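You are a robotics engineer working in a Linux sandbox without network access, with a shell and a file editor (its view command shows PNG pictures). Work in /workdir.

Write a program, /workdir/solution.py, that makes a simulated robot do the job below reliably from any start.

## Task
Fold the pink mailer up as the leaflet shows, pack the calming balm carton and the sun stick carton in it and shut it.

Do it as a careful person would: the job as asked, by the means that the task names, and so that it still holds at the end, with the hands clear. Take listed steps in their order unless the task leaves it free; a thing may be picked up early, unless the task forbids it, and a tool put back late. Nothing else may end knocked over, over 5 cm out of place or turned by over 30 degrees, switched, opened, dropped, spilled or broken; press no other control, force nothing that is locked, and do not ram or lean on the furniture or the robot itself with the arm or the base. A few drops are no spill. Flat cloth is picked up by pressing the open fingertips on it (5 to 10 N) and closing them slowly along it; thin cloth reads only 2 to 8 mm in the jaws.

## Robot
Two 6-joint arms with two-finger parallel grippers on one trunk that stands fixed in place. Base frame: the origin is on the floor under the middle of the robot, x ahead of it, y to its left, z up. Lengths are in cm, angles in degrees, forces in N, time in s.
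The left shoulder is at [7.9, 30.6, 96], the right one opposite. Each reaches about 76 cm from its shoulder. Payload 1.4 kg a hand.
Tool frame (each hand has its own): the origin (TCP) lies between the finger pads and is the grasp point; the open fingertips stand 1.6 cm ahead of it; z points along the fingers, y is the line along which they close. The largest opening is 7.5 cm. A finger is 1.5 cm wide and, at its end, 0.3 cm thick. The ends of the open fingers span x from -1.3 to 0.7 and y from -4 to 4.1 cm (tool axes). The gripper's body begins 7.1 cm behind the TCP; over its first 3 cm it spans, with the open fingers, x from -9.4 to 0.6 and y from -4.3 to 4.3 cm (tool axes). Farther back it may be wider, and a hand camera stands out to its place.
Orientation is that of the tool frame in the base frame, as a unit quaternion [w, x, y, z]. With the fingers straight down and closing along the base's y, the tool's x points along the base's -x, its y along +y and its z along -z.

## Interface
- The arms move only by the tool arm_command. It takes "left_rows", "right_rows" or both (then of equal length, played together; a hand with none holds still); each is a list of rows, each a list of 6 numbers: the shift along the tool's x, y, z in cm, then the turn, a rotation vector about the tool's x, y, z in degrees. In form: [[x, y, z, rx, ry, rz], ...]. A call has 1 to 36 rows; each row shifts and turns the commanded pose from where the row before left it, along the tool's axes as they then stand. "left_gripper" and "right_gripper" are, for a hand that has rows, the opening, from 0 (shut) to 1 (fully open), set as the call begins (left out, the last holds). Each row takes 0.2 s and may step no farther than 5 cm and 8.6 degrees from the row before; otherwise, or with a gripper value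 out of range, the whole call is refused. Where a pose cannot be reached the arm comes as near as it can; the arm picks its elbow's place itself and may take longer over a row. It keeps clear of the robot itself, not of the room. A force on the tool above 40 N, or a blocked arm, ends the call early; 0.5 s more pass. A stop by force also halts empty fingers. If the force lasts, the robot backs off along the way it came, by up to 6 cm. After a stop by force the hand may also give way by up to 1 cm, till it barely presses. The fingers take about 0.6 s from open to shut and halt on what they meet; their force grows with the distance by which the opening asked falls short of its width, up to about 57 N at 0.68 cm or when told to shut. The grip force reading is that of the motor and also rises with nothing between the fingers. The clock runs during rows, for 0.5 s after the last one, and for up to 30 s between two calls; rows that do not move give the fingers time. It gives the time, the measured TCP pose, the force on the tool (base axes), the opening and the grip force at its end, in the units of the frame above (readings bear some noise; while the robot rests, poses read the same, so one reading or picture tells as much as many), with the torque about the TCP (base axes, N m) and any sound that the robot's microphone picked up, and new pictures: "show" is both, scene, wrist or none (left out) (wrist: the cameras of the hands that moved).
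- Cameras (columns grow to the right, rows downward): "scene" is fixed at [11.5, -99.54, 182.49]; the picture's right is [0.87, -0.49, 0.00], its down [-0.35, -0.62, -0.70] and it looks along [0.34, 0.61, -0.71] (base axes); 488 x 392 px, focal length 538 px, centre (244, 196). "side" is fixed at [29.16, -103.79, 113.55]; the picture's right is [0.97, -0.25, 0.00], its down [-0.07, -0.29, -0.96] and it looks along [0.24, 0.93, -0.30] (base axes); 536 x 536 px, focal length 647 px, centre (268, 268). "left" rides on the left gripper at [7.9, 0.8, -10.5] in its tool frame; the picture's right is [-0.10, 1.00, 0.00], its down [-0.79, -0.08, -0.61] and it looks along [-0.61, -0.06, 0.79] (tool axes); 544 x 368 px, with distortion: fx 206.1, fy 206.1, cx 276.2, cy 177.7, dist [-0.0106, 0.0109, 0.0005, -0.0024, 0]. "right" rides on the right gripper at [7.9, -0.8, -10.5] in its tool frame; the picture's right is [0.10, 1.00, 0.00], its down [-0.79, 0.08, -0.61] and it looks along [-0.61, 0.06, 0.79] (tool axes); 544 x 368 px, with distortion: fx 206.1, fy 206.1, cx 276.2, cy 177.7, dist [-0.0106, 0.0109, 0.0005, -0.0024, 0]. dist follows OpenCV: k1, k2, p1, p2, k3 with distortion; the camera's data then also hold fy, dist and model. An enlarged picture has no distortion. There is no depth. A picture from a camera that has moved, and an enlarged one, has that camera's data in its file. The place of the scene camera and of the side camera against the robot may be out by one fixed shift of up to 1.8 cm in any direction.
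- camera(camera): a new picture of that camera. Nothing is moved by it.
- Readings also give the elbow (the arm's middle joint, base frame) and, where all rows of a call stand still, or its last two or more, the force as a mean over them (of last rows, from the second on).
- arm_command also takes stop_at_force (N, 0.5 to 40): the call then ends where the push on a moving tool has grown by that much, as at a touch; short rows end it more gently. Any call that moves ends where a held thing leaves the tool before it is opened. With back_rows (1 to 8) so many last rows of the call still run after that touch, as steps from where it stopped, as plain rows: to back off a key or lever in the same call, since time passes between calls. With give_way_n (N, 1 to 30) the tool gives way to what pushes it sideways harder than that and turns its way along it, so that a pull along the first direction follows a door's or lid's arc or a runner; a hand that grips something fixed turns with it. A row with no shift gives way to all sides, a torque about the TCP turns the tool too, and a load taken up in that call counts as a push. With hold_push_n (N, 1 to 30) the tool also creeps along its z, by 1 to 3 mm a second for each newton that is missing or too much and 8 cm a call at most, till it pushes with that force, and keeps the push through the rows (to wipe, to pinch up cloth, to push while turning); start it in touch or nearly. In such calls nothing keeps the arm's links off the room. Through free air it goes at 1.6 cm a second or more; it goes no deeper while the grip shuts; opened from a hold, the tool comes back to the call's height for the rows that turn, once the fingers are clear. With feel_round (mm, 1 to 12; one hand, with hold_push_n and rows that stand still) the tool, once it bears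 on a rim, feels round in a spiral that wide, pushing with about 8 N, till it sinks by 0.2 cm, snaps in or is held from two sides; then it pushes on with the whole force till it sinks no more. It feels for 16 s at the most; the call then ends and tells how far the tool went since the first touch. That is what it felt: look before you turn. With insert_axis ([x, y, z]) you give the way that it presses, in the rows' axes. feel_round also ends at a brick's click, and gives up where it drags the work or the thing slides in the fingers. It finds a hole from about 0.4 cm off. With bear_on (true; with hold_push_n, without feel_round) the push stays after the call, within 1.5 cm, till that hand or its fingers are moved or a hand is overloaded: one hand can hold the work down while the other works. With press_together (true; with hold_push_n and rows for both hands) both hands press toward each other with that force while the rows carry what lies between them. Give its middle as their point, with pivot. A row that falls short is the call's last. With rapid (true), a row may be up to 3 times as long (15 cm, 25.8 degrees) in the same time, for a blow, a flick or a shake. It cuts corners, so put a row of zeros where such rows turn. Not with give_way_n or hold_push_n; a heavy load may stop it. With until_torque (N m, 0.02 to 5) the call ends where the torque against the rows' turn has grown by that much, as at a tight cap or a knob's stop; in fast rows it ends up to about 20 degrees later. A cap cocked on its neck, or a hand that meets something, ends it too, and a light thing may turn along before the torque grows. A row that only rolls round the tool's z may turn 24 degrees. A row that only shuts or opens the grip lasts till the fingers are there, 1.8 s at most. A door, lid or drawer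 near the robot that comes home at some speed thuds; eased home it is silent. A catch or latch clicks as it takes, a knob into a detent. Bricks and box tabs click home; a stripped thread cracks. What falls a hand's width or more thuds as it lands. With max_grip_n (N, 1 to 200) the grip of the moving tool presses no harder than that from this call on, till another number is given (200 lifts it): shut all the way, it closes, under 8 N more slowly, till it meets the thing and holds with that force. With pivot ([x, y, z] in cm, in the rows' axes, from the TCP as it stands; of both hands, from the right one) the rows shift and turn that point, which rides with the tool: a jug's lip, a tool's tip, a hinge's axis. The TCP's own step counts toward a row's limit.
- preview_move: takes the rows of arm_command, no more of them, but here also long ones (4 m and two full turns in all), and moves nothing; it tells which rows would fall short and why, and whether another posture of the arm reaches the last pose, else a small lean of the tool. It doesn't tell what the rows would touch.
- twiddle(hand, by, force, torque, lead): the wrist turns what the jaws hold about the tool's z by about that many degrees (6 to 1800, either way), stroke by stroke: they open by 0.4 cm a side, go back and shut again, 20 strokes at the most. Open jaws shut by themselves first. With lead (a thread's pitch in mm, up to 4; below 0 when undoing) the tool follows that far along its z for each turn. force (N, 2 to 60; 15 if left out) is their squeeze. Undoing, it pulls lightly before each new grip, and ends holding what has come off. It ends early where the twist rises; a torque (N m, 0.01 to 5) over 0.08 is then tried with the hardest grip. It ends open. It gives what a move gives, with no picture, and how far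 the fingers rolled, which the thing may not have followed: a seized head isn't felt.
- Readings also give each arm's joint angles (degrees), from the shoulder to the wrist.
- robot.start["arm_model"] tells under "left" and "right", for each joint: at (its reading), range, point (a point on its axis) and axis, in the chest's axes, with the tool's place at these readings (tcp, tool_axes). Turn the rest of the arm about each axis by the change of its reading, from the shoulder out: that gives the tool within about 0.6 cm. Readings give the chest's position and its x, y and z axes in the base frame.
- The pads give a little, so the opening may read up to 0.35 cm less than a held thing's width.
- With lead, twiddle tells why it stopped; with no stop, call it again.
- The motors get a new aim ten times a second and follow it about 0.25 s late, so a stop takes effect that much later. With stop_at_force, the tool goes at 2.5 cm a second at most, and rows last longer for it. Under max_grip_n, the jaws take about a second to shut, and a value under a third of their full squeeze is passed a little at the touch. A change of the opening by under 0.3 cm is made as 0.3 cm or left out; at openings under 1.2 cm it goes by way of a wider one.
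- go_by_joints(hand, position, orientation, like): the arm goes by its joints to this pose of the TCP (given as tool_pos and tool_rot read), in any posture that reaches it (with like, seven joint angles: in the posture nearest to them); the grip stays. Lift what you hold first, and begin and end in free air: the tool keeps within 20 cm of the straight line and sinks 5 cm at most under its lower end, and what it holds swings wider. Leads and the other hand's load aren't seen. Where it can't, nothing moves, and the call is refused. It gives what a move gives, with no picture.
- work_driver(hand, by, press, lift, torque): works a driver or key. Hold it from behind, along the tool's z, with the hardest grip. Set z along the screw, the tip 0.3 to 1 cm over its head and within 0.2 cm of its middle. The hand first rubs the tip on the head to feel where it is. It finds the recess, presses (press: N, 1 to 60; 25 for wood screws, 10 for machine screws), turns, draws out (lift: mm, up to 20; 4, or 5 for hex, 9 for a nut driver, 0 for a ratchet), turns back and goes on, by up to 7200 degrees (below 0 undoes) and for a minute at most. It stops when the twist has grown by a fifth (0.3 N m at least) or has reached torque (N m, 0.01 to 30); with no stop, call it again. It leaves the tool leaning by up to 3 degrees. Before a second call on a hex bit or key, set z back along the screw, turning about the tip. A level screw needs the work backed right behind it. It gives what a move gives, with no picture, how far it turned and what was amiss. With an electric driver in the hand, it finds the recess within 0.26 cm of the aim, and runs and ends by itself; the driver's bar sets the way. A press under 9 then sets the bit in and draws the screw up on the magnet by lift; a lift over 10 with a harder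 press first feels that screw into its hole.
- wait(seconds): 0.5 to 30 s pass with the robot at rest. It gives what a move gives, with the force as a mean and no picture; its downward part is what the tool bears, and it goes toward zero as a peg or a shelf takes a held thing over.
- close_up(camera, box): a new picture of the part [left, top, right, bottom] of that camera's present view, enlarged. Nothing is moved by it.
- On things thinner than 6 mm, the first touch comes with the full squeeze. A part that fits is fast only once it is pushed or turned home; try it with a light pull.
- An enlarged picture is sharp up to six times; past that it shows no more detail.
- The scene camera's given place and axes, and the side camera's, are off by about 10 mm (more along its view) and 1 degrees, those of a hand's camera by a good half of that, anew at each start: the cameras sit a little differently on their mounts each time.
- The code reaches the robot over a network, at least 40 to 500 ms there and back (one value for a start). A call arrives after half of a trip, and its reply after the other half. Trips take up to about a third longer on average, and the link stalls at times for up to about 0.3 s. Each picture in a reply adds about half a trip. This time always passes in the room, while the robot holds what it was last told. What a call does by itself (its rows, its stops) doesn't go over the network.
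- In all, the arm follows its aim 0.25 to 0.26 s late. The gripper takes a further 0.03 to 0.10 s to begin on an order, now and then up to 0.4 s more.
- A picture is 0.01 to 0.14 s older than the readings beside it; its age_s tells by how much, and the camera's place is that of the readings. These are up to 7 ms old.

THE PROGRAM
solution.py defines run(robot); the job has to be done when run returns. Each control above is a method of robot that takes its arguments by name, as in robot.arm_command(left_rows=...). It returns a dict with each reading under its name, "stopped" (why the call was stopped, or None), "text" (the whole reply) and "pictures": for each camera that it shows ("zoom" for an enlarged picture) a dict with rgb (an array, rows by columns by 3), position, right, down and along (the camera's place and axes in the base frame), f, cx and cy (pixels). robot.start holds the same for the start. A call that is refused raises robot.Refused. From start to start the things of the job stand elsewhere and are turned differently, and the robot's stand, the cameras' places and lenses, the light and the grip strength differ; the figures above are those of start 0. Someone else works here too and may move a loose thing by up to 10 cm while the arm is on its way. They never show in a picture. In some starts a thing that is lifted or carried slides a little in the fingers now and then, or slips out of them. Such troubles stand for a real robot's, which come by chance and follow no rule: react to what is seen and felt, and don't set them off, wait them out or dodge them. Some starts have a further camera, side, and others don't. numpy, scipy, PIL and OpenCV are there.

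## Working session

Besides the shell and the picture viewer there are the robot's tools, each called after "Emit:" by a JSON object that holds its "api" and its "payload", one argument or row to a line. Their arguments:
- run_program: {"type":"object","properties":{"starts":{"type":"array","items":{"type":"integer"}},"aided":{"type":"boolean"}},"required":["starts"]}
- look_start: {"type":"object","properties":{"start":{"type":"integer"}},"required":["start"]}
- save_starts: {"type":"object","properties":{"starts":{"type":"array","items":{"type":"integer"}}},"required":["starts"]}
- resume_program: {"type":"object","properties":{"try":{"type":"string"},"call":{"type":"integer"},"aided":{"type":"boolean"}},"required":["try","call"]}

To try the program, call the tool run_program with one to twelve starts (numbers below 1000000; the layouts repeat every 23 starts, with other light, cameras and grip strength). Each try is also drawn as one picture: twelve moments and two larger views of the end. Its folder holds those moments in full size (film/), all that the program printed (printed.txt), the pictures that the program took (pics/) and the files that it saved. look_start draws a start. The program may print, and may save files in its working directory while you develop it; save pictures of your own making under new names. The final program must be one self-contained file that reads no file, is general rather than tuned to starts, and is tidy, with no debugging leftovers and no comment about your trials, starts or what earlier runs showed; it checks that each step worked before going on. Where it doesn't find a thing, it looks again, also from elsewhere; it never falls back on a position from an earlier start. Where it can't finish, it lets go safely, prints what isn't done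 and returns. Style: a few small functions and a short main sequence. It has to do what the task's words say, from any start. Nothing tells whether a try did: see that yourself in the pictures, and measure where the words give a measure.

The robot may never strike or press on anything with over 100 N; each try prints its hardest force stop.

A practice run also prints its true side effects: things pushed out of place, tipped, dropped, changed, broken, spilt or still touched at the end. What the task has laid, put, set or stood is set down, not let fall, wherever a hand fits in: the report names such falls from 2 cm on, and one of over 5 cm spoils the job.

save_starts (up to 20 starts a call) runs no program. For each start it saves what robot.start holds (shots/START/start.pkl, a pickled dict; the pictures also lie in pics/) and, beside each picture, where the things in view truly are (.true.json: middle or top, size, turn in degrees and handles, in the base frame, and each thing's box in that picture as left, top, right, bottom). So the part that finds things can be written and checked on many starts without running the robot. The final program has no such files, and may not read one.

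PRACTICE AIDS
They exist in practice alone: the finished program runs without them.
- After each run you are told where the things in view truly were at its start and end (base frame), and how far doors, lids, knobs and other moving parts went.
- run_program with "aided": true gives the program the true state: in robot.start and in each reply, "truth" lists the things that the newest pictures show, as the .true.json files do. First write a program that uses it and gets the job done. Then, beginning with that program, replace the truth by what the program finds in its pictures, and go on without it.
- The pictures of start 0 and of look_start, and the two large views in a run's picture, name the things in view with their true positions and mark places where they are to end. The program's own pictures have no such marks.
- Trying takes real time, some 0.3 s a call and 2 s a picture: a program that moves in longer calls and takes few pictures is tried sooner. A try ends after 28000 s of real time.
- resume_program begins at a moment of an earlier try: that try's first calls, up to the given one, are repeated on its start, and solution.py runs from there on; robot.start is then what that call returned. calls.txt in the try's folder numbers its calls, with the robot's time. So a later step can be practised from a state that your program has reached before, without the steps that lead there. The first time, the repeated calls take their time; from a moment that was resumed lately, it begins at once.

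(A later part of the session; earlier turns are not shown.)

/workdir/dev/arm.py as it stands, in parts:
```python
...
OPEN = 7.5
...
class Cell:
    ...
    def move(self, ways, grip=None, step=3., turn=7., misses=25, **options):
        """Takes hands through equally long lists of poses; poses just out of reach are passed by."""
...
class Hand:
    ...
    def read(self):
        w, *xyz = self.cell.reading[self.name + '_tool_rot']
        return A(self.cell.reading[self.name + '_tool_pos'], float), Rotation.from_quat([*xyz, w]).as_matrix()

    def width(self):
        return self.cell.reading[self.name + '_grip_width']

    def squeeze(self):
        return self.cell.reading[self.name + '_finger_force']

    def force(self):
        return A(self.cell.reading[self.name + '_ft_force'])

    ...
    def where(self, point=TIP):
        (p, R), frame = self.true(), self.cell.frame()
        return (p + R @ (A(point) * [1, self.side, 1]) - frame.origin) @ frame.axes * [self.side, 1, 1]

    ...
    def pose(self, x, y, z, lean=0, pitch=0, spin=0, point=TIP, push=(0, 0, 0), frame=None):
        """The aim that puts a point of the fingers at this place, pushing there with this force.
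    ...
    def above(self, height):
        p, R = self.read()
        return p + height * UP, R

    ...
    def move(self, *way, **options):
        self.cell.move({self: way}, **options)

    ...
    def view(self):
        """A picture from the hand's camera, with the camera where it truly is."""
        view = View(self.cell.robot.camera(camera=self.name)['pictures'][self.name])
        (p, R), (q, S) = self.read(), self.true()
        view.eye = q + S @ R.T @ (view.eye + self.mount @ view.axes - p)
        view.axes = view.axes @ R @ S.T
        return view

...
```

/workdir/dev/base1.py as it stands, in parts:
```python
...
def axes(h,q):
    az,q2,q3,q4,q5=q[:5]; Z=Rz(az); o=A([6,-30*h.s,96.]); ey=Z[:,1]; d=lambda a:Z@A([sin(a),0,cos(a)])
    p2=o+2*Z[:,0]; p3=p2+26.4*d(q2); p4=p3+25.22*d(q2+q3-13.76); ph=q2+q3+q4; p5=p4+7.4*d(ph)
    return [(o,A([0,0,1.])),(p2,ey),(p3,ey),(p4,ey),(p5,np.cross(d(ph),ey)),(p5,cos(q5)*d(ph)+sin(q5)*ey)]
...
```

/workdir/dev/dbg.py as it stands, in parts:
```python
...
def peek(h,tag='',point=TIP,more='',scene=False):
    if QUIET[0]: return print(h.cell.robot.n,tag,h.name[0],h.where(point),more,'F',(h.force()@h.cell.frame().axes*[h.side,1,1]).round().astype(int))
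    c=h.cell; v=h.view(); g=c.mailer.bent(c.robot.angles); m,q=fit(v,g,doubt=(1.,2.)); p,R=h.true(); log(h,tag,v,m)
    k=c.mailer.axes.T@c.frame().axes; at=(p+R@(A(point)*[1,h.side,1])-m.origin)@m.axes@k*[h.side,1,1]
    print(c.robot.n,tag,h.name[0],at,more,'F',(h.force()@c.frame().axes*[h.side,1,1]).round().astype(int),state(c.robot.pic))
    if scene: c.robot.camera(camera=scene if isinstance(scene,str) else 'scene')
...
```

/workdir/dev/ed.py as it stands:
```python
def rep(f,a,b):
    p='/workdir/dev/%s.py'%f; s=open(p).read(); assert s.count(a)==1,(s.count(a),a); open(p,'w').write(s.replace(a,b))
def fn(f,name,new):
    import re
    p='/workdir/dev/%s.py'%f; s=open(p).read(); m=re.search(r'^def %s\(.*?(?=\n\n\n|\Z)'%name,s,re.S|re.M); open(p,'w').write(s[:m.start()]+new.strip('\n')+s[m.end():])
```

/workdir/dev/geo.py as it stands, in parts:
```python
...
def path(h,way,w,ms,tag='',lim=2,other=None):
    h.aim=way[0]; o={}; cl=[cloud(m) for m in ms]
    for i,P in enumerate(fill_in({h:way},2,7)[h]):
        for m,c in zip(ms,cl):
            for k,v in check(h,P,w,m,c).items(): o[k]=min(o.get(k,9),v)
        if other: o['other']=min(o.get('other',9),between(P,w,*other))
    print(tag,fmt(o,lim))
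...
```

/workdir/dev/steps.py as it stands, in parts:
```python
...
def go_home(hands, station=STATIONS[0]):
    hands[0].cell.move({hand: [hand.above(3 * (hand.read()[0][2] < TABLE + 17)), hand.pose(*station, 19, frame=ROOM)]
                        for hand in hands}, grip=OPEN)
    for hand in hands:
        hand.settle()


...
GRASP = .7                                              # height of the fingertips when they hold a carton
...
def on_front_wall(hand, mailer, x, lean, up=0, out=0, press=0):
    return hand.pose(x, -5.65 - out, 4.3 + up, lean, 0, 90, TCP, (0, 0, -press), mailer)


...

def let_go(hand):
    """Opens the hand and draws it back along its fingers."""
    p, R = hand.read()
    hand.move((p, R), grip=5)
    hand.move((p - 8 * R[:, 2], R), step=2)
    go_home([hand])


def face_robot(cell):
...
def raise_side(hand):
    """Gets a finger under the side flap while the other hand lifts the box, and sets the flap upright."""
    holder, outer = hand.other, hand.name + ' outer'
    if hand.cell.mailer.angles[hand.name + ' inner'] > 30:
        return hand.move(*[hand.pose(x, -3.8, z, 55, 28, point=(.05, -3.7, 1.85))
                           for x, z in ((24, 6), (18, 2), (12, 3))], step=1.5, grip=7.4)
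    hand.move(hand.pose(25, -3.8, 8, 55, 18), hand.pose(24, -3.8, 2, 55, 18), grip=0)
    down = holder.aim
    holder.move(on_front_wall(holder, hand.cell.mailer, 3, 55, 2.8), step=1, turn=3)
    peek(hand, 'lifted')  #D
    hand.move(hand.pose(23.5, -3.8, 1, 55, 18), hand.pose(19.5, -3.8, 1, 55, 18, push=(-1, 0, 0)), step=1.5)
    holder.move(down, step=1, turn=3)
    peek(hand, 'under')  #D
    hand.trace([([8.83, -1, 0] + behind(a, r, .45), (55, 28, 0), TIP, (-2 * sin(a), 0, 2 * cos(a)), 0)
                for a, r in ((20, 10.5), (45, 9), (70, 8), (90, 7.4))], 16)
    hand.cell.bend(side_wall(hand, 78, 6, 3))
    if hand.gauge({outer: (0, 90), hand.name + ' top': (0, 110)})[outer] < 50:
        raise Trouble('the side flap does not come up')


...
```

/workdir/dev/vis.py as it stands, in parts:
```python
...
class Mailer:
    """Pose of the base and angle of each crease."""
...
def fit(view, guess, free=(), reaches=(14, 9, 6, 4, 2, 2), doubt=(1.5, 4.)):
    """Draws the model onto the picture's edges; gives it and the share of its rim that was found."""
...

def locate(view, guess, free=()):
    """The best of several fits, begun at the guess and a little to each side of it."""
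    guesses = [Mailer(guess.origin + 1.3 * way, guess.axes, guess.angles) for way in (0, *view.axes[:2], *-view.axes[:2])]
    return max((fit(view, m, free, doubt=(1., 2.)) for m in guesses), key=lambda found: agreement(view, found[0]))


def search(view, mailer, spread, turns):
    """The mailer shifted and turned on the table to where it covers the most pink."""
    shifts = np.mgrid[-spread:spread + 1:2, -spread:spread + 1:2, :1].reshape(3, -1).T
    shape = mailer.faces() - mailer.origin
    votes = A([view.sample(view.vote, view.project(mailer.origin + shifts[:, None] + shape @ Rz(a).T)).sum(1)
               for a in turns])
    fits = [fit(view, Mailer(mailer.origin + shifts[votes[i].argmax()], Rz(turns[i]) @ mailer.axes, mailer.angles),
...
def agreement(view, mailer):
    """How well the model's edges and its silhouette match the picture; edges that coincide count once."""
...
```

```bash
cd /workdir && sed -n 400,800p dev/steps.py; cat dev/doc.py
```

```text
    down = holder.aim
    holder.move(on_front_wall(holder, hand.cell.mailer, 3, 55, 2.8), step=1, turn=3)
    peek(hand, 'lifted')  #D
    hand.move(hand.pose(23.5, -3.8, 1, 55, 18), hand.pose(19.5, -3.8, 1, 55, 18, push=(-1, 0, 0)), step=1.5)
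    holder.move(down, step=1, turn=3)
    peek(hand, 'under')  #D
    hand.trace([([8.83, -1, 0] + behind(a, r, .45), (55, 28, 0), TIP, (-2 * sin(a), 0, 2 * cos(a)), 0)
                for a, r in ((20, 10.5), (45, 9), (70, 8), (90, 7.4))], 16)
    hand.cell.bend(side_wall(hand, 78, 6, 3))
    if hand.gauge({outer: (0, 90), hand.name + ' top': (0, 110)})[outer] < 50:
        raise Trouble('the side flap does not come up')


def roll_side(hand):
    """Rolls the inner wall over the ears with one finger, while the other keeps the outer wall upright."""
    def cup(angle, lean, grip):
        at = A([8.83 - .69 * sin(angle / 2) - 4.5 * sin(angle) + .2 * cos(angle), -1,
                6.45 + .69 * cos(angle / 2) + 4.5 * cos(angle) + .2 * sin(angle)])
        return at, (lean, 28, 0), (.05, grip / 2, 1.85), (-2.5 * cos(angle), 0, -2.5 * sin(angle)), grip
    hand.trace([cup(*k) for k in ((28, 55, 7.4), (44, 52, 7.4), (60, 45, 7), (75, 38, 6.6), (90, 28, 6.2),
                                  (105, 20, 5.8), (120, 14, 5.3), (135, 10, 4.6), (150, 6, 3.7))], 16)


def astride(hand, z, rock=0, y=3, pitch=48, point=(0, 0, 1.85), push=(0, 0, 0)):
    """The fingers on both sides of the doubled wall, so slanted that the gripper's crossbar can bear on it."""
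    mailer = hand.cell.mailer
    wall = Mailer(mailer.origin + mailer.axes @ [8.48 * hand.side, 0, 4], mailer.axes @ rv([0, rock * hand.side, 0]))
    return hand.pose(0, y, z - 4, 0, pitch, 0, point, push, wall)


def pinch_side(hand):
    """Shuts the fingers on the doubled wall. Rocking them then draws its tabs off the floor, where they jam."""
    for rock, squeeze in ((0, 12), (-8, 30), (-10, 30), (-12, 40), (-12, 40)):
        hand.move(astride(hand, 2.6, rock), grip=3.2, step=1, max_grip_n=200)
        hand.move(*[hand.aim] * 5, grip=0, max_grip_n=squeeze)
        hand.move(astride(hand, 3.4, -rock / 3), astride(hand, 3.2), step=1, turn=2)
        pk(hand, 'pinched')  #D
        if hand.width() < 1.1 and ease_pinch(hand):
            return
    raise Trouble('the side wall does not close up')


def ease_pinch(hand):
    """Grips anew, just firmly enough to keep the tabs over their slots; tells whether the wall is still closed up."""
    for _ in range(4):
        hand.move(*[astride(hand, 2.1)] * 2, step=.5, grip=2.2, max_grip_n=200)
        hand.move(*[hand.aim] * 10, grip=.98)
        pk(hand, 'eased')  #D
        if hand.squeeze() < 12 and hand.width() < 1.06:
            break
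    return hand.width() < 1.16


def press_side(hand, force):
    """Bears on the doubled wall with the crossbar and rolls that inward, which drives the tabs home.
    Going on with open fingers seats them, or else breaks the top crease in for the next try."""
    def bearing(push, rock=0, inward=0):
        return astride(hand, 6.7, rock, -4, 48, CROSSBAR, A(push) - [inward, 0, 0])
    push = hand.press(bearing, force)
    pk(hand, 'pressed %.0f' % push)  #D
    rock, force = (-4, 26) if hand.cell.clicks else (-8, 32)
    for angle in (-4, -7):
        if not hand.cell.clicks:
            hand.move(bearing((0, 0, -push), angle), turn=2)
            pk(hand, 'rocked')  #D
    hand.move(*[bearing((0, 0, -.85 * push), rock)] * 3, grip=4.2, turn=3)
    pk(hand, 'opened')  #D
    hand.press(lambda push: bearing(push, rock, 3), force, .85 * push)
    pk(hand, 'seated')  #D
    hand.move(bearing((0, 0, 0), rock), step=1)


def latch_side(hand):
    """Locks the tabs. They get home only when the ears lie low, that is, with the front and back wall upright."""
    cell = hand.cell
    cell.clicks = 0
    hand.move(astride(hand, 3.2, y=-1, pitch=28), astride(hand, 3.2), grip=3, step=1)
    for force in (27, 30, 31, 31):
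        pinch_side(hand)
        if cell.mailer.angles[hand.other.name + ' top'] < 80 and not cell.clicks:
            right_back_wall(hand.other)
        with contextlib.suppress(Trouble):
            press_side(hand, force)
        hand.move(astride(hand, 2.8), grip=3.2, step=1, turn=3)
        if cell.clicks:
            break
    hand.move(astride(hand, 5, y=0, pitch=40), astride(hand, 10, y=-4, pitch=30), hand.pose(*OVER_SIDE), grip=3)


def side_wall(hand, outer, top, inner):
    return {hand.name + ' outer': outer, hand.name + ' top': top, hand.name + ' inner': inner}


def is_locked(hand):
    """Whether the hand's side wall stands doubled, or has sprung out again."""
    upright = dict.fromkeys(('front', 'back', hand.name + ' front ear', hand.name + ' back ear'), 90)
    locked = {**upright, **side_wall(hand, 90, 90, 90)}
    hand.move(hand.pose(*OVER_SIDE), grip=3)
    return hand.choose(locked, side_wall(hand, *SPRUNG)) is locked


def close_side(hand):
    cell = hand.cell
    rolled = cell.mailer.angles[hand.name + ' inner'] > 30
    if not (rolled and is_locked(hand)):
        hold(hand.other)
        if not rolled:
            fold_ears(hand)
        raise_side(hand)
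        cell.bend(side_wall(hand, *SPRUNG))
        roll_side(hand)
        latch_side(hand)
        let_go(hand.other)
        if not is_locked(hand):
            raise Trouble('the side wall is not locked')
    go_home([hand])


# ---------------------------------------------------------------- packing
def put_in(hand, name):
    """Sets a carton down in the hand's own half of the box."""
    cell = hand.cell
    pitch = pick_up(hand, name, (25, 20, 30, 15))
    place = A([5 - CARTONS[name][0] / 2, 0, 0])

    def at(z, offset=0):
        return hand.pose(*(place - offset + [0, -.4 * sin(pitch), z]), 0, pitch)
    hand.move(at(3, A([-19, 2, 0])), at(9.5, A([-15, 2, 0])), at(9.5), step=2)
    check_held(hand, name)
    view = hand.view()
    carton, miss = find_carton(view, name, TABLE + hand.where()[2] - GRASP)
    saw_carton(hand, name, view, carton, miss, 0, pitch)  #D
    offset = np.zeros(3)
    if miss < .5:                                       # it may have slid along the fingers
        offset[1] = .6 * ((carton.origin - cell.mailer.origin) @ cell.mailer.axes[:, 1] - hand.where()[1] - .4 * sin(pitch))
    print('   in hand', offset, miss, hand.width())  #D
    hand.look('lid', view=view)
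    hand.move(at(9.5, offset), at(GRASP + .4, offset), step=1, stop_at_force=14)
    peek(hand, 'set')  #D
    check_held(hand, name)
    hand.move(hand.aim, hand.aim, grip=hand.width() + 1.1, max_grip_n=200)
    hand.move(at(11, offset), step=2)


def is_packed(hand, name):
    hand.move(hand.pose(3, -1, 12, 0, 22), grip=OPEN)
    view = hand.view()
    hand.look('lid', view=view)
    go_home([hand])
    pixels, mailer = carton_pixels(view, name), hand.cell.mailer
    if pixels is None:
        return False
    x, y, _ = (view.on_level(pixels.mean(0), TABLE + 2.2) - mailer.origin) @ mailer.axes
    print('   packed at', A([x, y]), len(pixels))  #D
    return abs(x) < 7.5 and abs(y) < 5.5


def pack(hand, name):
    if not is_packed(hand, name):
        put_in(hand, name)
        if not is_packed(hand, name):
            raise Trouble(f'the {name} carton is not in the mailer')


# ---------------------------------------------------------------- wings, tuck flap and lid
def see_lid(hand):
    """The angles of the lid and the tuck flap, seen from the side."""
    hand.move(hand.pose(20, -1, 17, 40, 10), grip=0)
    angles = hand.gauge({'lid': (-50, 50), 'tuck': (0, 100)})
    return angles['lid'], angles['tuck']


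def see_wings(hand):
    """The angles of the wings, seen from the front."""
    hand.move(hand.pose(16, -8, 22, 0, 25), hand.pose(0, -5, 20, 0, 28), grip=0)
    angles = hand.gauge({'lid': (-50, 30), 'left wing': (-9, 120), 'right wing': (-9, 120)})
    go_home([hand])
    return angles


def crease_tuck(hand):
    """Pinches the tuck flap by its corner and bends it over, leaving it spring enough to hold the lid."""
    def at(lid, tuck, away=0):
        place, into = outside('tuck', 5.7 + .75 * away, 26 + .65 * away, {'back': 90, 'lid': lid, 'tuck': tuck})
        return hand.pose(*(place + .6 * into), 49, np.clip(lid + tuck, 0, 84), -90, TCP)
    hold(hand.other)
    lid, tuck = see_lid(hand)
    hand.move(hand.pose(20, 4, 24, 49, 0, -60), *[at(lid, tuck, away) for away in (7, 3, 0)], grip=OPEN)
    hand.move(hand.aim, grip=0, max_grip_n=20)
    check_card(hand)
    hand.move(*[at(-29, angle) for angle in (*np.linspace(tuck, 113, 8), 113, 100, 85, 70)],
              at(-15, 60), at(0, 55), at(18, 52), at(18, 52), at(0, 55), turn=5)
    hand.move(hand.aim, hand.aim, grip=OPEN, max_grip_n=200)
    hand.move(at(0, 55, 7), hand.pose(20, 0, 22, 49, 10, -60))
    if see_lid(hand)[1] < 40:
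        raise Trouble('the tuck flap does not stay bent')
    go_home([hand])
    let_go(hand.other)


def start_wing(hand):
    """Pinches a wing and turns it about its crease, which leaves the lid where it is."""
    lid, wing = see_lid(hand)[0], hand.cell.mailer.angles[hand.name + ' wing']

    def at(angle, away=0, lid=0):
        mailer = hand.cell.mailer
        crease = mailer.origin + mailer.axes @ [7.72 * hand.side, 5.65 - 7 * sin(lid), 0]
        return hand.pose(3.5 + away, 0, 13.3 + away / 2, 58, 0, 90, TCP,
                         frame=Mailer(crease, mailer.axes @ Rz(-angle * hand.side)))
    hand.move(at(wing, 8, lid), at(wing, 4, lid), at(wing, 0, lid), at(wing), grip=OPEN)
    hand.move(hand.aim, grip=0, max_grip_n=20)
    peek(hand, 'pinched', TCP, hand.width())  #D
    check_card(hand)
    hand.move(*[at(angle) for angle in (*np.linspace(wing, 82, 6), 82, 65, 50)], turn=5)
    hand.move(hand.aim, hand.aim, grip=4, max_grip_n=200)
    hand.move(at(50, 4), at(45, 8))
    hand.cell.bend({hand.name + ' wing': 38})


def fold_wing(hand):
    """Swings a wing in with one open finger and pinches it flat on the lid, for it springs back by half."""
    def place(x, y, z, push=(0, 0, 0), grip=OPEN):
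        y -= 6 * sin(hand.cell.mailer.angles['lid'])
        return A([x, y, z]), (58, 0, -82), (.05, -grip / 2, 1.85), push, grip

    def pose(*at):
        at, facing, point, *_ = place(*at)
        return hand.pose(*at, *facing, point)
    see_lid(hand)
    hand.move(hand.pose(20, 4, 17, 55, 5, -60), pose(17, 5, 13.5), pose(13.5, 4.8, 12.6), grip=OPEN)
    hand.look('lid', hand.name + ' wing')
    gauged(hand, ('lid', hand.name + ' wing'))  #D
    hand.trace([place(11.3, 3.5, 12.6, (-.5, -.5, 0)), place(10.3, 2, 12.6, (-1.5, -1.3, 0)),
                place(9.2, 1.4, 12.6, (-2.5, -.7, 0)), place(7.8, 1.4, 12.6, (-2.5, 0, 0)),
                place(6.4, 2.1, 12.8, (-2.5, 1, 0)), place(5.3, 3, 12.8, (-2, 2, 0), 5),
                place(4.6, 4, 12.8, (-1, 1, 0), 3)], 16)
    hand.move(*[hand.aim] * 8, grip=0, max_grip_n=25)
    peek(hand, 'flat', TIP, hand.width())  #D
    hand.cell.bend({hand.name + ' wing': 95 if hand.width() > .5 else 20})
    hand.move(*[pose(x, y, 12.8, (0, 0, 0), 5) for x, y in ((5.3, 3), (6.4, 2.4), (8, 2.2), (10, 2.3), (14, 2.5))],
              pose(18, 2, 15), hand.pose(20, 0, 17, 50, 10, -45), step=1, grip=5, max_grip_n=200)


def fold_wings(cell):
    for _ in range(5):
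        angles = see_wings(cell.right)
        hand = min(cell.hands, key=lambda hand: angles[hand.name + ' wing'])
        if angles[hand.name + ' wing'] > 84:
            return
        hold(hand.other)
        if angles[hand.name + ' wing'] < 28:
            start_wing(hand)
        fold_wing(hand)
        go_home([hand])
        let_go(hand.other)
    raise Trouble('the wings do not stay in')


def see_top(hand):
    """The angle of the lid when it should be down, seen from the side."""
    hand.move(hand.pose(16, -2, 15, 30, 8), hand.pose(15, -1, 8, 45, 10), grip=0)
    return hand.gauge({'lid': (0, 90), 'tuck': (42, 90)})['lid']


def cup_lid(lid, tuck, radius, force, gap=0):
    """One fingertip on the tuck flap, this far from its crease, and the other on the lid or a gap behind it."""
    place, into = outside('tuck', 0, 22.91 + radius, {'back': 90, 'lid': lid, 'tuck': tuck})
    pitch = max(lid + tuck / 2 - 90, 10)
    grip = (radius * sin(tuck) + .3 - .3 * cos(tuck)) / cos(lid - pitch) + gap
    return place + .35 * into, (28, pitch, 90), (.05, grip / 2, 1.85), force * into, grip


def steer_tuck(hand):
    """Brings the lid down with one finger on it and one on the tuck flap, which so enters behind the front wall.
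    The lid has to lead at first, or the finger would slide up the flap."""
    def on_lid(lid, pitch, grip):
        place, into = outside('lid', 0, 22.91 - radius, {'back': 90, 'lid': lid})
        return place + .35 * into, (28, pitch, 90), (.05, -grip / 2, 1.85), 2 * into, grip
    (start, rest), radius = see_lid(hand), 4.1
    at, facing, point, into, grip = cup_lid(start, rest, radius, 1, 1.5)
    hand.move(hand.pose(16, 3, 25, 35, 12, 60), hand.pose(*(at - 2 * into + 2 * UP), *facing, point), grip=grip)
    hand.look('lid', 'tuck')
    hand.move(hand.pose(*(at - 1.5 * into), *facing, point))
    for leg in ([(start + turn, rest + turn / 2.8, turn / 25, 1.5) for turn in np.linspace(0, max(42 - start, 3), 4)],
                ((45, 77, 2, .8), (47, 89, 2.5, .4), (48, 99, 2.5, .1))):
        way = [cup_lid(lid, tuck, radius, *more) for lid, tuck, *more in leg]
        hand.trace(way, 16)
        lid, tuck, *_ = leg[-1]
        hand.cell.bend({'lid': lid, 'tuck': tuck})
        if hand.gauge({'lid': (lid - 30, lid + 12), 'tuck': (39, tuck + 18)})['tuck'] < (rest + tuck) / 2 - 4:
            raise Trouble('the finger is not on the tuck flap')
        crease = outside('tuck', 0, 22.91, hand.cell.mailer.angles)[0]
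        print('   radius', radius, norm((hand.where(way[-1][2]) - crease)[1:]))  #D
        radius = np.clip(norm((hand.where(way[-1][2]) - crease)[1:]), 2.2, 3.9)
    way = [cup_lid(lid, tuck, radius, 3) for lid, tuck in ((50, 111), (53, 120), (58, 123), (63, 121), (68, 116))]
    hand.trace(way + [on_lid(lid, pitch, way[-1][-1]) for lid, pitch in ((76, 20), (86, 2))], 16)


def shut_lid(cell):
    hand, backstop = cell.right, cell.left
    if norm(cell.mailer.origin - BENCH) > 3 or abs(wrap(heading(cell.mailer.axes) + 90)) > 10:
        hold(backstop)
        let_go(backstop)
    see_lid(backstop)
    way = [backstop.pose(17, 7, 8, 55), *[backstop.pose(x, 7.8, 2.5, 52, -3) for x in (13, 0)]]
    backstop.move(*way, backstop.pose(0, 5.6, 2.5, 52, -6), step=1.5)
    with contextlib.suppress(Trouble):
        steer_tuck(hand)
    hand.move(hand.above(2), step=1)
    peek(hand, 'off')  #D
    hand.move(hand.above(8), hand.pose(16, -2, 19, 30, 8), grip=OPEN)
    backstop.move(backstop.pose(0, 9, 2.5, 52, -3), backstop.pose(13, 8.5, 2.5, 52, -3), way[0], step=2)
    go_home([backstop])
    cell.bend({'lid': 90, 'tuck': 90})
    if see_top(hand) > 62:
        hand.move(hand.pose(12, -3, 15, 20, 10), hand.pose(0, -2.5, 14, 0, 10))
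        hand.move(hand.pose(0, -3.5, 7.5, 0, 10), step=1.5)
        hand.press(lambda push: hand.pose(0, -3.5, 6.7, 0, 10, push=push), 8)
        hand.move(hand.above(7), step=1.5)
    lid = see_top(hand)
    go_home([hand])
    allnow(cell)  #D
    if lid < 82:
        raise Trouble('the lid does not stay shut')


# ---------------------------------------------------------------- the job
def withdraw(cell):
    """Sets down a carton that is still held, lets go and takes the hands away."""
    for hand in cell.hands:
        with contextlib.suppress(Trouble, cell.robot.Refused):
            if 3 < hand.width() < 4.8 and hand.squeeze() > 4:
                hand.move(hand.above(GRASP - hand.where()[2]), step=1, stop_at_force=8)
    for hand in sorted(cell.hands, key=lambda hand: hand.force()[2]):
        with contextlib.suppress(Trouble, cell.robot.Refused):
            hand.move(hand.above(0), grip=max(hand.width(), 5.5), max_grip_n=200)
            hand.move(hand.above(7), step=2)
        with contextlib.suppress(Trouble, cell.robot.Refused):
            go_home([hand])


def attempt(cell, step, *arguments):
    """Does a step, and anew if it goes wrong; tells whether it has worked."""
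    if checkpoint(cell, step): return True  #D
    for tries in range(3):
        try:
            if tries:
                with contextlib.suppress(Trouble):
                    find_mailer(cell)
            step(*arguments)
            return True
        except (Trouble, cell.robot.Refused) as trouble:
            print(f'{step.__name__}: {trouble}')
            failed(cell, step, trouble)  #D
            withdraw(cell)
    return False


def run(robot):
    cell = Cell(robot)
    left, right = cell.hands
    job = [('checking the cameras', calibrate, cell),
           ('finding the mailer', find_mailer, cell),
           ('laying the calming balm aside', park, left, 'calming balm'),
           ('laying the sun stick aside', park, right, 'sun stick'),
           ('placing the blank', lay_sideways, cell),
           ('folding the front wall', crease_front, cell),
           ('lifting the lid', raise_tuck, cell),
           ('folding the back wall', crease_back, cell),
           ('turning the mailer round', face_robot, cell),
           ('folding the right side', close_side, right),
           ('folding the left side', close_side, left),
           ('packing the calming balm', pack, left, 'calming balm'),
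           ('packing the sun stick', pack, right, 'sun stick'),
           ('folding the tuck flap', crease_tuck, right),
           ('folding the wings', fold_wings, cell),
           ('shutting the lid', shut_lid, cell)]
    while job and attempt(cell, *job[0][1:]):
        job.pop(0)
    print('Not done: ' + ', '.join(what for what, *_ in job) if job else 'The mailer is packed and shut.')
"""Folds the pink mailer, packs the calming balm and the sun stick in it and shuts it.

The hand cameras fit a model of the blank, hinged at its creases, to their pictures. That tells where
the mailer lies, how each crease stands and by how much the arms' readings are off. A crease springs
back by about half, so each fold is made well past its goal. Each step looks at its result and is done
anew if it has not worked. Lengths are in cm, angles in degrees and forces in N.
"""
```

```bash
cd /workdir && cat dev/b.py; cat dev/dbg.py; cat dev/xq.py; cat dev/ed.py; cat dev/rl.sh
```

```text
# python3 dev/b.py [final] [stop=key] [from=RUN/key] [verb=n] [extra=file]
import sys,glob,pickle,re
o=dict((a+'=').split('=')[:2] for a in sys.argv[1:]); rd=lambda f:open('/workdir/dev/%s.py'%f).read()
if 'final' in o:
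    s=''.join(map(rd,('doc','head','vis','arm','steps'))); s=''.join(l for l in s.splitlines(True) if not l.rstrip().endswith('#D'))
else:
    s=''.join(map(rd,('head','vis','arm','dbg','steps')))+(rd(o['extra']) if 'extra' in o else '')+'\nrun=debugged(run); STOP=%r; VERB[0]=%s\n'%(o.get('stop'),o.get('verb',0))
    if 'from' in o:
        run,key,*new=o['from'].split('/'); d=glob.glob('/workdir/runs/%s*'%run)[0]; snap=pickle.load(open(d+'/snap.pkl','rb'))[key]; snap['key']=(new or [key])[0]
        s+='RESUME=pickle.loads(%r); BASE=RESUME["n"]\n'%pickle.dumps(snap); print('resume',d.split('/')[-1],snap['n'])
open('/workdir/solution.py','w').write(s); exec(s,{}); print(s.count('\n'),'lines')

import pickle,sys,traceback
np.set_printoptions(precision=1, suppress=True, linewidth=200)
LOG=[]; SEEN={}; SNAPS={}; COUNT={}; VERB=[0]; QUIET=[0]; RESUME=None; STOP=None; BASE=0
SH={'front wall':'F','back wall':'B','lid':'L','tuck flap':'T'}
ORDER='F B L T lG rG lFE rFE lBE rBE lO lW lI rO rW rI'.split()
LONG={'F':'front','B':'back','L':'lid','T':'tuck'}
for s,n in(('l','left '),('r','right ')): LONG.update({s+k:n+v for k,v in dict(G='wing',FE='front ear',BE='back ear',O='outer',W='top',I='inner').items()})
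SHORT={v:k for k,v in LONG.items()}
def short(n):
    n=n[12:]
    if n in SH: return SH[n]
    s,r=n.split(' ',1); return s[0]+{'front ear':'FE','back ear':'BE','outer wall':'O','wall top':'W','inner wall':'I','lid wing':'G'}[r]
def thing(r,n):
    t=[t for t in r.get('truth') or [] if t['name']==n]; return t[0] if t else None
def now(r): return {short(t['name']):t['now'] for t in r.get('truth') or [] if 'now' in t}
def state(r):
    d=now(r); m=thing(r,'pink mailer'); o=''
    if m:
        k=(*m['centre'][:2],m['yaw'],m.get('tilt') or 0)
        if np.abs(A(k)-SEEN.get('m',0)).max()>.45: o='M%.1f,%.1f y%.0f t%.0f '%k; SEEN['m']=k
    o+=' '.join('%s=%.0f'%(k,d[k]) for k in ORDER if k in d and abs(d[k]-SEEN.get(k,0))>1.5)
    SEEN.update({k:v for k,v in d.items() if abs(v-SEEN.get(k,0))>1.5}); return '# '+o if o else ''
class Spy:
    def __init__(s,r): s.r=r; s.start=r.start; s.Refused=r.Refused; s.n=BASE; s.pic=r.start; s.angles={LONG[k]:v for k,v in now(r.start).items()}
    def __getattr__(s,k):
        def f(**a):
            r=getattr(s.r,k)(**a); s.n+=1; t=r.get('text','')
            if r.get('pictures'): s.pic=r; s.angles.update({LONG[k]:v for k,v in now(r).items()})
            bad=[l[:5]+l[l.find('('):] for l in t.split('\n') if 'out of reach' in l]
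            if r.get('stopped') or bad: print('  !!',s.n,where_from(),(r.get('stopped') or '')[:100],bad)
            for l in t.split('\n'):
                if 'sound' in l or 'hear' in l or 'click' in l: print('  ~',s.n,l[:120])
            return r
        return f
def where_from():
    return [f.name for f in traceback.extract_stack() if f.name not in('f','where_from','move','look','looked','gauge','gauged','trace','traced','peek','view')][-1]
def log(h,tag,view,m): LOG.append((h.cell.robot.n,tag,h.name,{**h.cell.robot.pic,'text':''},view.eye,view.axes,m.origin,m.axes,dict(m.angles),dict(h.cell.robot.angles)))
def looked(h,view,seen,q):
    r=h.cell.robot; tag=where_from(); log(h,tag,view,seen); st=state(r.pic); t=thing(r.pic,'pink mailer')
    dev=(norm(seen.origin-h.cell.mailer.origin),np.degrees(np.arccos(min(seen.axes[2,2],1))))
    wrong=' '.join('%s~%.0f'%(SHORT[k],seen.angles[k]) for k in r.angles if abs(r.angles[k]-seen.angles[k])>9)
    if st or q<.65 or VERB[0] or dev[1]>2.5: print(r.n,tag,h.name[0],'q%.2f d%.1f,%.0f'%(q,*dev),wrong,st)
def gauged(h,names): print('   gauge',*['%s %.0f(%.0f)'%(SHORT[n],h.cell.mailer.angles[n],h.cell.robot.angles.get(n,999)) for n in names])
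def traced(h,i,way,lead):
    if VERB[0]>1 or (VERB[0] and i==len(way)-1): peek(h,'t%d'%i,way[i][2],'want %s lead %s'%(A(way[i][0]),lead))
def peek(h,tag='',point=TIP,more='',scene=False):
    if QUIET[0]: return print(h.cell.robot.n,tag,h.name[0],h.where(point),more,'F',(h.force()@h.cell.frame().axes*[h.side,1,1]).round().astype(int))
    c=h.cell; v=h.view(); g=c.mailer.bent(c.robot.angles); m,q=fit(v,g,doubt=(1.,2.)); p,R=h.true(); log(h,tag,v,m)
    k=c.mailer.axes.T@c.frame().axes; at=(p+R@(A(point)*[1,h.side,1])-m.origin)@m.axes@k*[h.side,1,1]
    print(c.robot.n,tag,h.name[0],at,more,'F',(h.force()@c.frame().axes*[h.side,1,1]).round().astype(int),state(c.robot.pic))
    if scene: c.robot.camera(camera=scene if isinstance(scene,str) else 'scene')
def allnow(c,tag=''):
    d={}
    for cam in ('scene','left','right'): d.update(now(c.robot.camera(camera=cam)))
    print(c.robot.n,tag,'t=%.0f'%c.reading['time'],' '.join('%s=%.0f'%(k,d[k]) for k in ORDER if k in d and abs(d[k])>1.5),state(c.robot.pic)[:22])
def dump(): pickle.dump(LOG,open('log.pkl','wb')); pickle.dump(SNAPS,open('snap.pkl','wb'))
class Halt(BaseException): pass
import builtins; TEXT=[]; BRIEF=[]; MAXFAIL=3
def print(*a): TEXT.append(' '.join(map(str,a)))
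def failed(c,step,t):
    BRIEF.append('%s@%d:%s'%(step.__name__,c.robot.n,str(t)[:45])); print('  FAILED',[(f.name,f.lineno) for f in traceback.extract_tb(t.__traceback__)][1:]); allnow(c)
    if len(BRIEF)>=MAXFAIL: raise Halt
def checkpoint(c,step,sub=0):
    """True: skip this step (it lies before the resume point)."""
    global RESUME
    if sub: key='%s.%d'%(step.__name__,COUNT['close_side'])
    else: COUNT[step.__name__]=k=COUNT.get(step.__name__,0)+1; key='%s.%d'%(step.__name__,k)
    if not RESUME:
        while key in SNAPS: key+='+'
    if RESUME:
        c.mailer=ROOM; name,_,num=RESUME['key'].rstrip('+').partition('.')
        if key=='close_side.'+num and name in('hold','fold_ears','raise_side','roll_side','latch_side'): return False
        if key!=RESUME['key'].rstrip('+'): return True
        s=RESUME; RESUME=None; c.reading=s['reading']; c.mailer=s['mailer'] and Mailer(*s['mailer']); c.robot.angles=s['angles']; SEEN.update(s['seen'])
        for h in c.hands:
            h.__dict__.update(s[h.name])
            if 'skew' in h.__dict__: h.offsets[:3]=vr(h.__dict__.pop('skew'))
    m=c.mailer; SNAPS[key]=dict(key=key,n=c.robot.n,reading={k:v for k,v in c.reading.items() if k.startswith(('left_','right_','time'))},mailer=m and (m.origin,m.axes,dict(m.angles)),angles=dict(c.robot.angles),seen=dict(SEEN),
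        **{h.name:{k:(list(v) if isinstance(v,list) else v) for k,v in h.__dict__.items() if k!='cell'} for h in c.hands})
    print('==',key,c.robot.n,'t%.0f'%c.reading['time'])
    if key==STOP: raise Halt
def substep(f):
    def g(h,*a):
        if sys._getframe(1).f_code.co_name=='close_side' and checkpoint(h.cell,f,1): return
        return f(h,*a)
    return g
def debugged(main):
    for n in ('hold','fold_ears','raise_side','roll_side','latch_side'): globals()[n]=substep(globals()[n])
    def run(robot):
        try: main(Spy(robot))
        except Halt: pass
        except Exception: print(*[(f.name,f.lineno) for f in traceback.extract_tb(sys.exc_info()[2])][2:],repr(sys.exc_info()[1])[:200])
        finally:
            dump(); open('log.txt','w').write('\n'.join(TEXT)+'\n')
            builtins.print(*(TEXT if VERB[0] else BRIEF+TEXT[-2:]),sep='\n')
    return run
def saw_carton(h,name,view,c,miss,lean,pitch):
    t=thing(h.cell.robot.pic,name+' carton'); log(h,'carton',view,h.cell.mailer)
    if not(t and c): return print(h.cell.robot.n,name,'miss',miss)
    e=(c.origin[:2]-t['centre'][:2],wrap(heading(c.axes)-t['yaw'],180))
    if miss>.3 or abs(e[1])>4 or norm(e[0])>1 or VERB[0]: print(h.cell.robot.n,name[:3],'miss %.2f err'%miss,e[0],'%.0f'%e[1],(lean,pitch))
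def pk(hand,tag):
    R=hand.cell.frame().axes.T@hand.true()[1]
    peek(hand,tag,CROSSBAR,'w%.2f g%.0f p%.0f r%.0f'%(hand.width(),hand.squeeze(),np.degrees(np.arctan2(R[1,2],-R[2,2])),np.degrees(np.arcsin(R[2,1]))))
QUIET[0]=1; MAXFAIL=4
def rep(f,a,b):
    p='/workdir/dev/%s.py'%f; s=open(p).read(); assert s.count(a)==1,(s.count(a),a); open(p,'w').write(s.replace(a,b))
def fn(f,name,new):
    import re
    p='/workdir/dev/%s.py'%f; s=open(p).read(); m=re.search(r'^def %s\(.*?(?=\n\n\n|\Z)'%name,s,re.S|re.M); open(p,'w').write(s[:m.start()]+new.strip('\n')+s[m.end():])
#!/bin/bash
# rl.sh RUN FROM TO : compact log
sed -n "/== $2/,/== $3/p" /workdir/runs/$1/log.txt | grep -v -e ' e90 ' -e ' e160 ' -e ' lifted ' -e ' under ' | sed 's/; the commanded.*//; s/  */ /g' | cut -c1-${4:-150}
```

```bash
cd /workdir && cat > /tmp/e1.py <<'EOF'
import sys; sys.path.insert(0,'/workdir/dev')
from ed import *
rep('steps',"""    hand.move(hand.pose(25, -3.8, 8, 55, 18), hand.pose(24, -3.8, 2, 55, 18), grip=0)
    down = holder.aim
    holder.move(on_front_wall(holder, hand.cell.mailer, 3, 55, 2.8), step=1, turn=3)
    peek(hand, 'lifted')  #D
    hand.move(hand.pose(23.5, -3.8, 1, 55, 18), hand.pose(19.5, -3.8, 1, 55, 18, push=(-1, 0, 0)), step=1.5)
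    holder.move(down, step=1, turn=3)
""","""    hand.move(hand.pose(25, -3.8, 8, 55, 18), hand.pose(24, -3.8, 2.5, 55, 18), grip=0)
    down = holder.aim
    holder.move(on_front_wall(holder, hand.cell.mailer, 3, 55, 2.8), step=1, turn=3)
    peek(hand, 'lifted')  #D
    try:
        hand.move(hand.pose(23.5, -3.8, 1.7, 55, 18), hand.pose(19.5, -3.8, 1.7, 55, 18, push=(-1, 0, 0)), step=1)
    finally:
        holder.move(down, step=1, turn=3)
""")
fn('steps','let_go','''
def let_go(hand):
    """Opens the hand, unless it is shut on nothing, and draws it back along its fingers."""
    p, R = hand.read()
    hand.move((p, R), grip=np.clip(hand.width() + 1, 5, OPEN) * (hand.width() > .1), max_grip_n=200)
    hand.move((p - 8 * R[:, 2], R), step=2)
    go_home([hand])
''')
fn('steps','withdraw','''
def withdraw(cell):
    """Sets down a carton that is still held and takes the hands away, last the one that holds the mailer down."""
    for hand in cell.hands:
        with contextlib.suppress(Trouble, cell.robot.Refused):
            if 3 < hand.width() < 4.8 and hand.squeeze() > 4:
                hand.move(hand.above(GRASP - hand.where()[2]), step=1, stop_at_force=8)
    for hand in sorted(cell.hands, key=lambda hand: (.1 < hand.width() < .7, hand.force()[2])):
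        for _ in range(2):
            with contextlib.suppress(Trouble, cell.robot.Refused):
                let_go(hand)
                break
''')
fn('vis','locate','''
def locate(view, guess, free=()):
    """The best of several fits, begun at the guess and, ever farther, to each side of it."""
    best = fit(view, guess, free, doubt=(1., 2.))
    for spread in (1.3, 2.8):
        fits = [fit(view, Mailer(guess.origin + spread * way, guess.axes, guess.angles), free, doubt=(1., 2.))
                for way in (*view.axes[:2], *-view.axes[:2])]
        best = max(best, *fits, key=lambda found: agreement(view, found[0]))
        if best[1] > .65:
            break
    return best
''')
EOF
python3 /tmp/e1.py; python3 dev/b.py extra=xq; ls runs | tail -20; grep -n "" runs/114*start98/log.txt | sed -n '/== crease_tuck/,$p' | cut -c1-170 | head -90
```

```text
1500 lines
110_start85
110_start86
110_start87
110_start88
111_start84
112_start84
113_start80
114_start100
114_start89
114_start90
114_start91
114_start92
114_start93
114_start94
114_start95
114_start96
114_start97
114_start98
114_start99
115_start93
151:== crease_tuck.1 426 t700
152:   gauge F 90(91) L -30(-31)
153:434 held l [ 3.1 -5.9  4.2]  F [ 4 -3 11]
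154:436 see_lid r q0.75 d1.4,3  # M40.5,0.7 y-86 t0 F=90
155:   gauge L -29(-31) T 21(20)
156:   gauge L -11(-31) T 59(20)
157:== fold_wings.1 448 t754
158:450 see_wings r q0.41 d2.5,3  # L=-12 T=61
159:   gauge L -8(-12) lG 5(-1) rG 4(-1)
160:   gauge F 88(89) L -12(-12)
161:459 held l [ 3.2 -6.   4.3]  F [ 4 -3 15]
162:   gauge L -12(-12) T 65(61)
163:463 pinched r [11.   5.6 13.2] 0.22 F [ 1  3 -1]
164:468 see_lid r q0.69 d1.0,0 rG~38 # M41.0,1.4 y-83 t0 
165:   gauge L -11(-12) T 62(61)
166:470 fold_wing r q0.91 d2.1,6  # rG=38
167:   gauge L -11(-12) rG 38(38)
168:480 flat r [ 4.3  5.6 12.6] 0.65 F [ 4 -4  3]
169:487 see_wings r q0.81 d3.4,6 rG~106 # L=-14 rG=97
170:   gauge L -14(-14) lG 3(-1) rG 106(97)
171:490 hold r q0.79 d2.5,5 rG~106 
172:   gauge F 88(89) L -15(-14)
173:496 held r [ 2.7 -5.7  4.2]  F [ 0 -1 10]
174:498 see_lid l q0.67 d1.5,3 rG~106 # M41.6,-0.2 y-85 t0 F=91
175:   gauge L -16(-14) T 62(61)
176:500 pinched l [11.4  5.7 13.3] 0.26 F [-1  3  0]
177:505 see_lid l q0.75 d0.1,1 rG~106 T~47 # M41.3,0.0 y-84 t0 lG=37
178:   gauge L -8(-14) T 47(61)
179:   gauge L -6(-14) lG 40(37)
180:515 flat l [ 4.4  6.  13. ] 0.77 F [1 0 1]
181:522 see_wings r q0.31 d2.5,1 rG~105 lG~85 # M41.6,-0.1 y-85 t0 L=-11 T=47 lG=95
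182:fold_wings: the mailer is not to be seen
183:  FAILED [('fold_wings', 1342), ('see_wings', 1272), ('gauge', 583), ('look', 571)]
184:525  t=911 F=91 B=89 L=-11 T=47 lG=95 rG=96 rFE=90 rBE=90 lW=88 rO=90 rW=91 rI=88 
185:535 find_mailer l q0.63 d7.0,5 rG~105 
186:537 see_wings r q0.82 d3.8,7 rG~110 
187:   gauge L -11(-11) lG 92(95) rG 110(96)
188:== shut_lid.1 538 t931
189:   gauge L -13(-11) T 52(47)
190:543 see_lid r q0.73 d2.2,3 rG~110 # M40.2,-0.3 y-85 t0 
191:   gauge L -5(-10) T 39(47)
192:545 steer_tuck r q0.63 d2.7,1 rG~110 L~-1 
193:553 steer_tuck r q0.45 d2.5,0 rG~110 L~32 T~43 # M40.3,-0.3 y-84 t0 L=42 T=98
194:   gauge L 32(42) T 43(98)
195:554 off r [-0.4 -2.6 18.6]  F [1 0 0]
196:559 see_top r q0.24 d3.2,2 rG~110 L~28 T~99 # L=15 T=61
197:shut_lid: the mailer is not to be seen
198:  FAILED [('shut_lid', 1411), ('see_top', 1358), ('gauge', 583), ('look', 571)]
199:562  t=967 F=91 B=91 L=15 T=61 lG=95 rG=96 rFE=90 rBE=90 lW=88 rO=90 rW=91 rI=88 
200:  !! 564 withdraw  ['left (row 4: joint 4 at its end (1 is at the shoulder); short by 0.4 cm and 0.0 degrees)']
201:   gauge L 14(15) T 63(61)
202:577 see_lid r q0.76 d0.6,2 rG~110 # M39.5,-0.3 y-84 t0 
203:   gauge L 17(14) T 59(61)
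204:585 steer_tuck r q0.80 d1.0,1 rG~110 # L=33 T=79
205:   gauge L 37(33) T 78(79)
206:   radius 4.1 3.911657398659009
207:590 steer_tuck r q0.77 d0.7,2 rG~110 # L=42 T=102
208:   gauge L 46(42) T 102(102)
209:   radius 3.9 3.6955214965836145
210:604 off r [-0.6 -2.1 10.3]  F [ 1 -1  1]
211:609 see_top r q0.80 d0.4,2 rG~110 # M39.4,0.1 y-85 t0 T=81
212:   gauge L 42(41) T 80(81)
213:   gauge L 42(41) T 79(81)
214:615  t=1037 T=81 lG=95 rG=96 lFE=90 rFE=90 lBE=90 lO=90 lW=88 lI=91 rO=90 rW=91 rI=88 
215:shut_lid: the lid does not stay shut
216:  FAILED [('shut_lid', 1420)]
217:618  t=1037 T=81 lG=95 rG=96 lFE=90 rFE=90 lBE=90 lO=90 lW=88 lI=91 rO=90 rW=91 rI=88 
```

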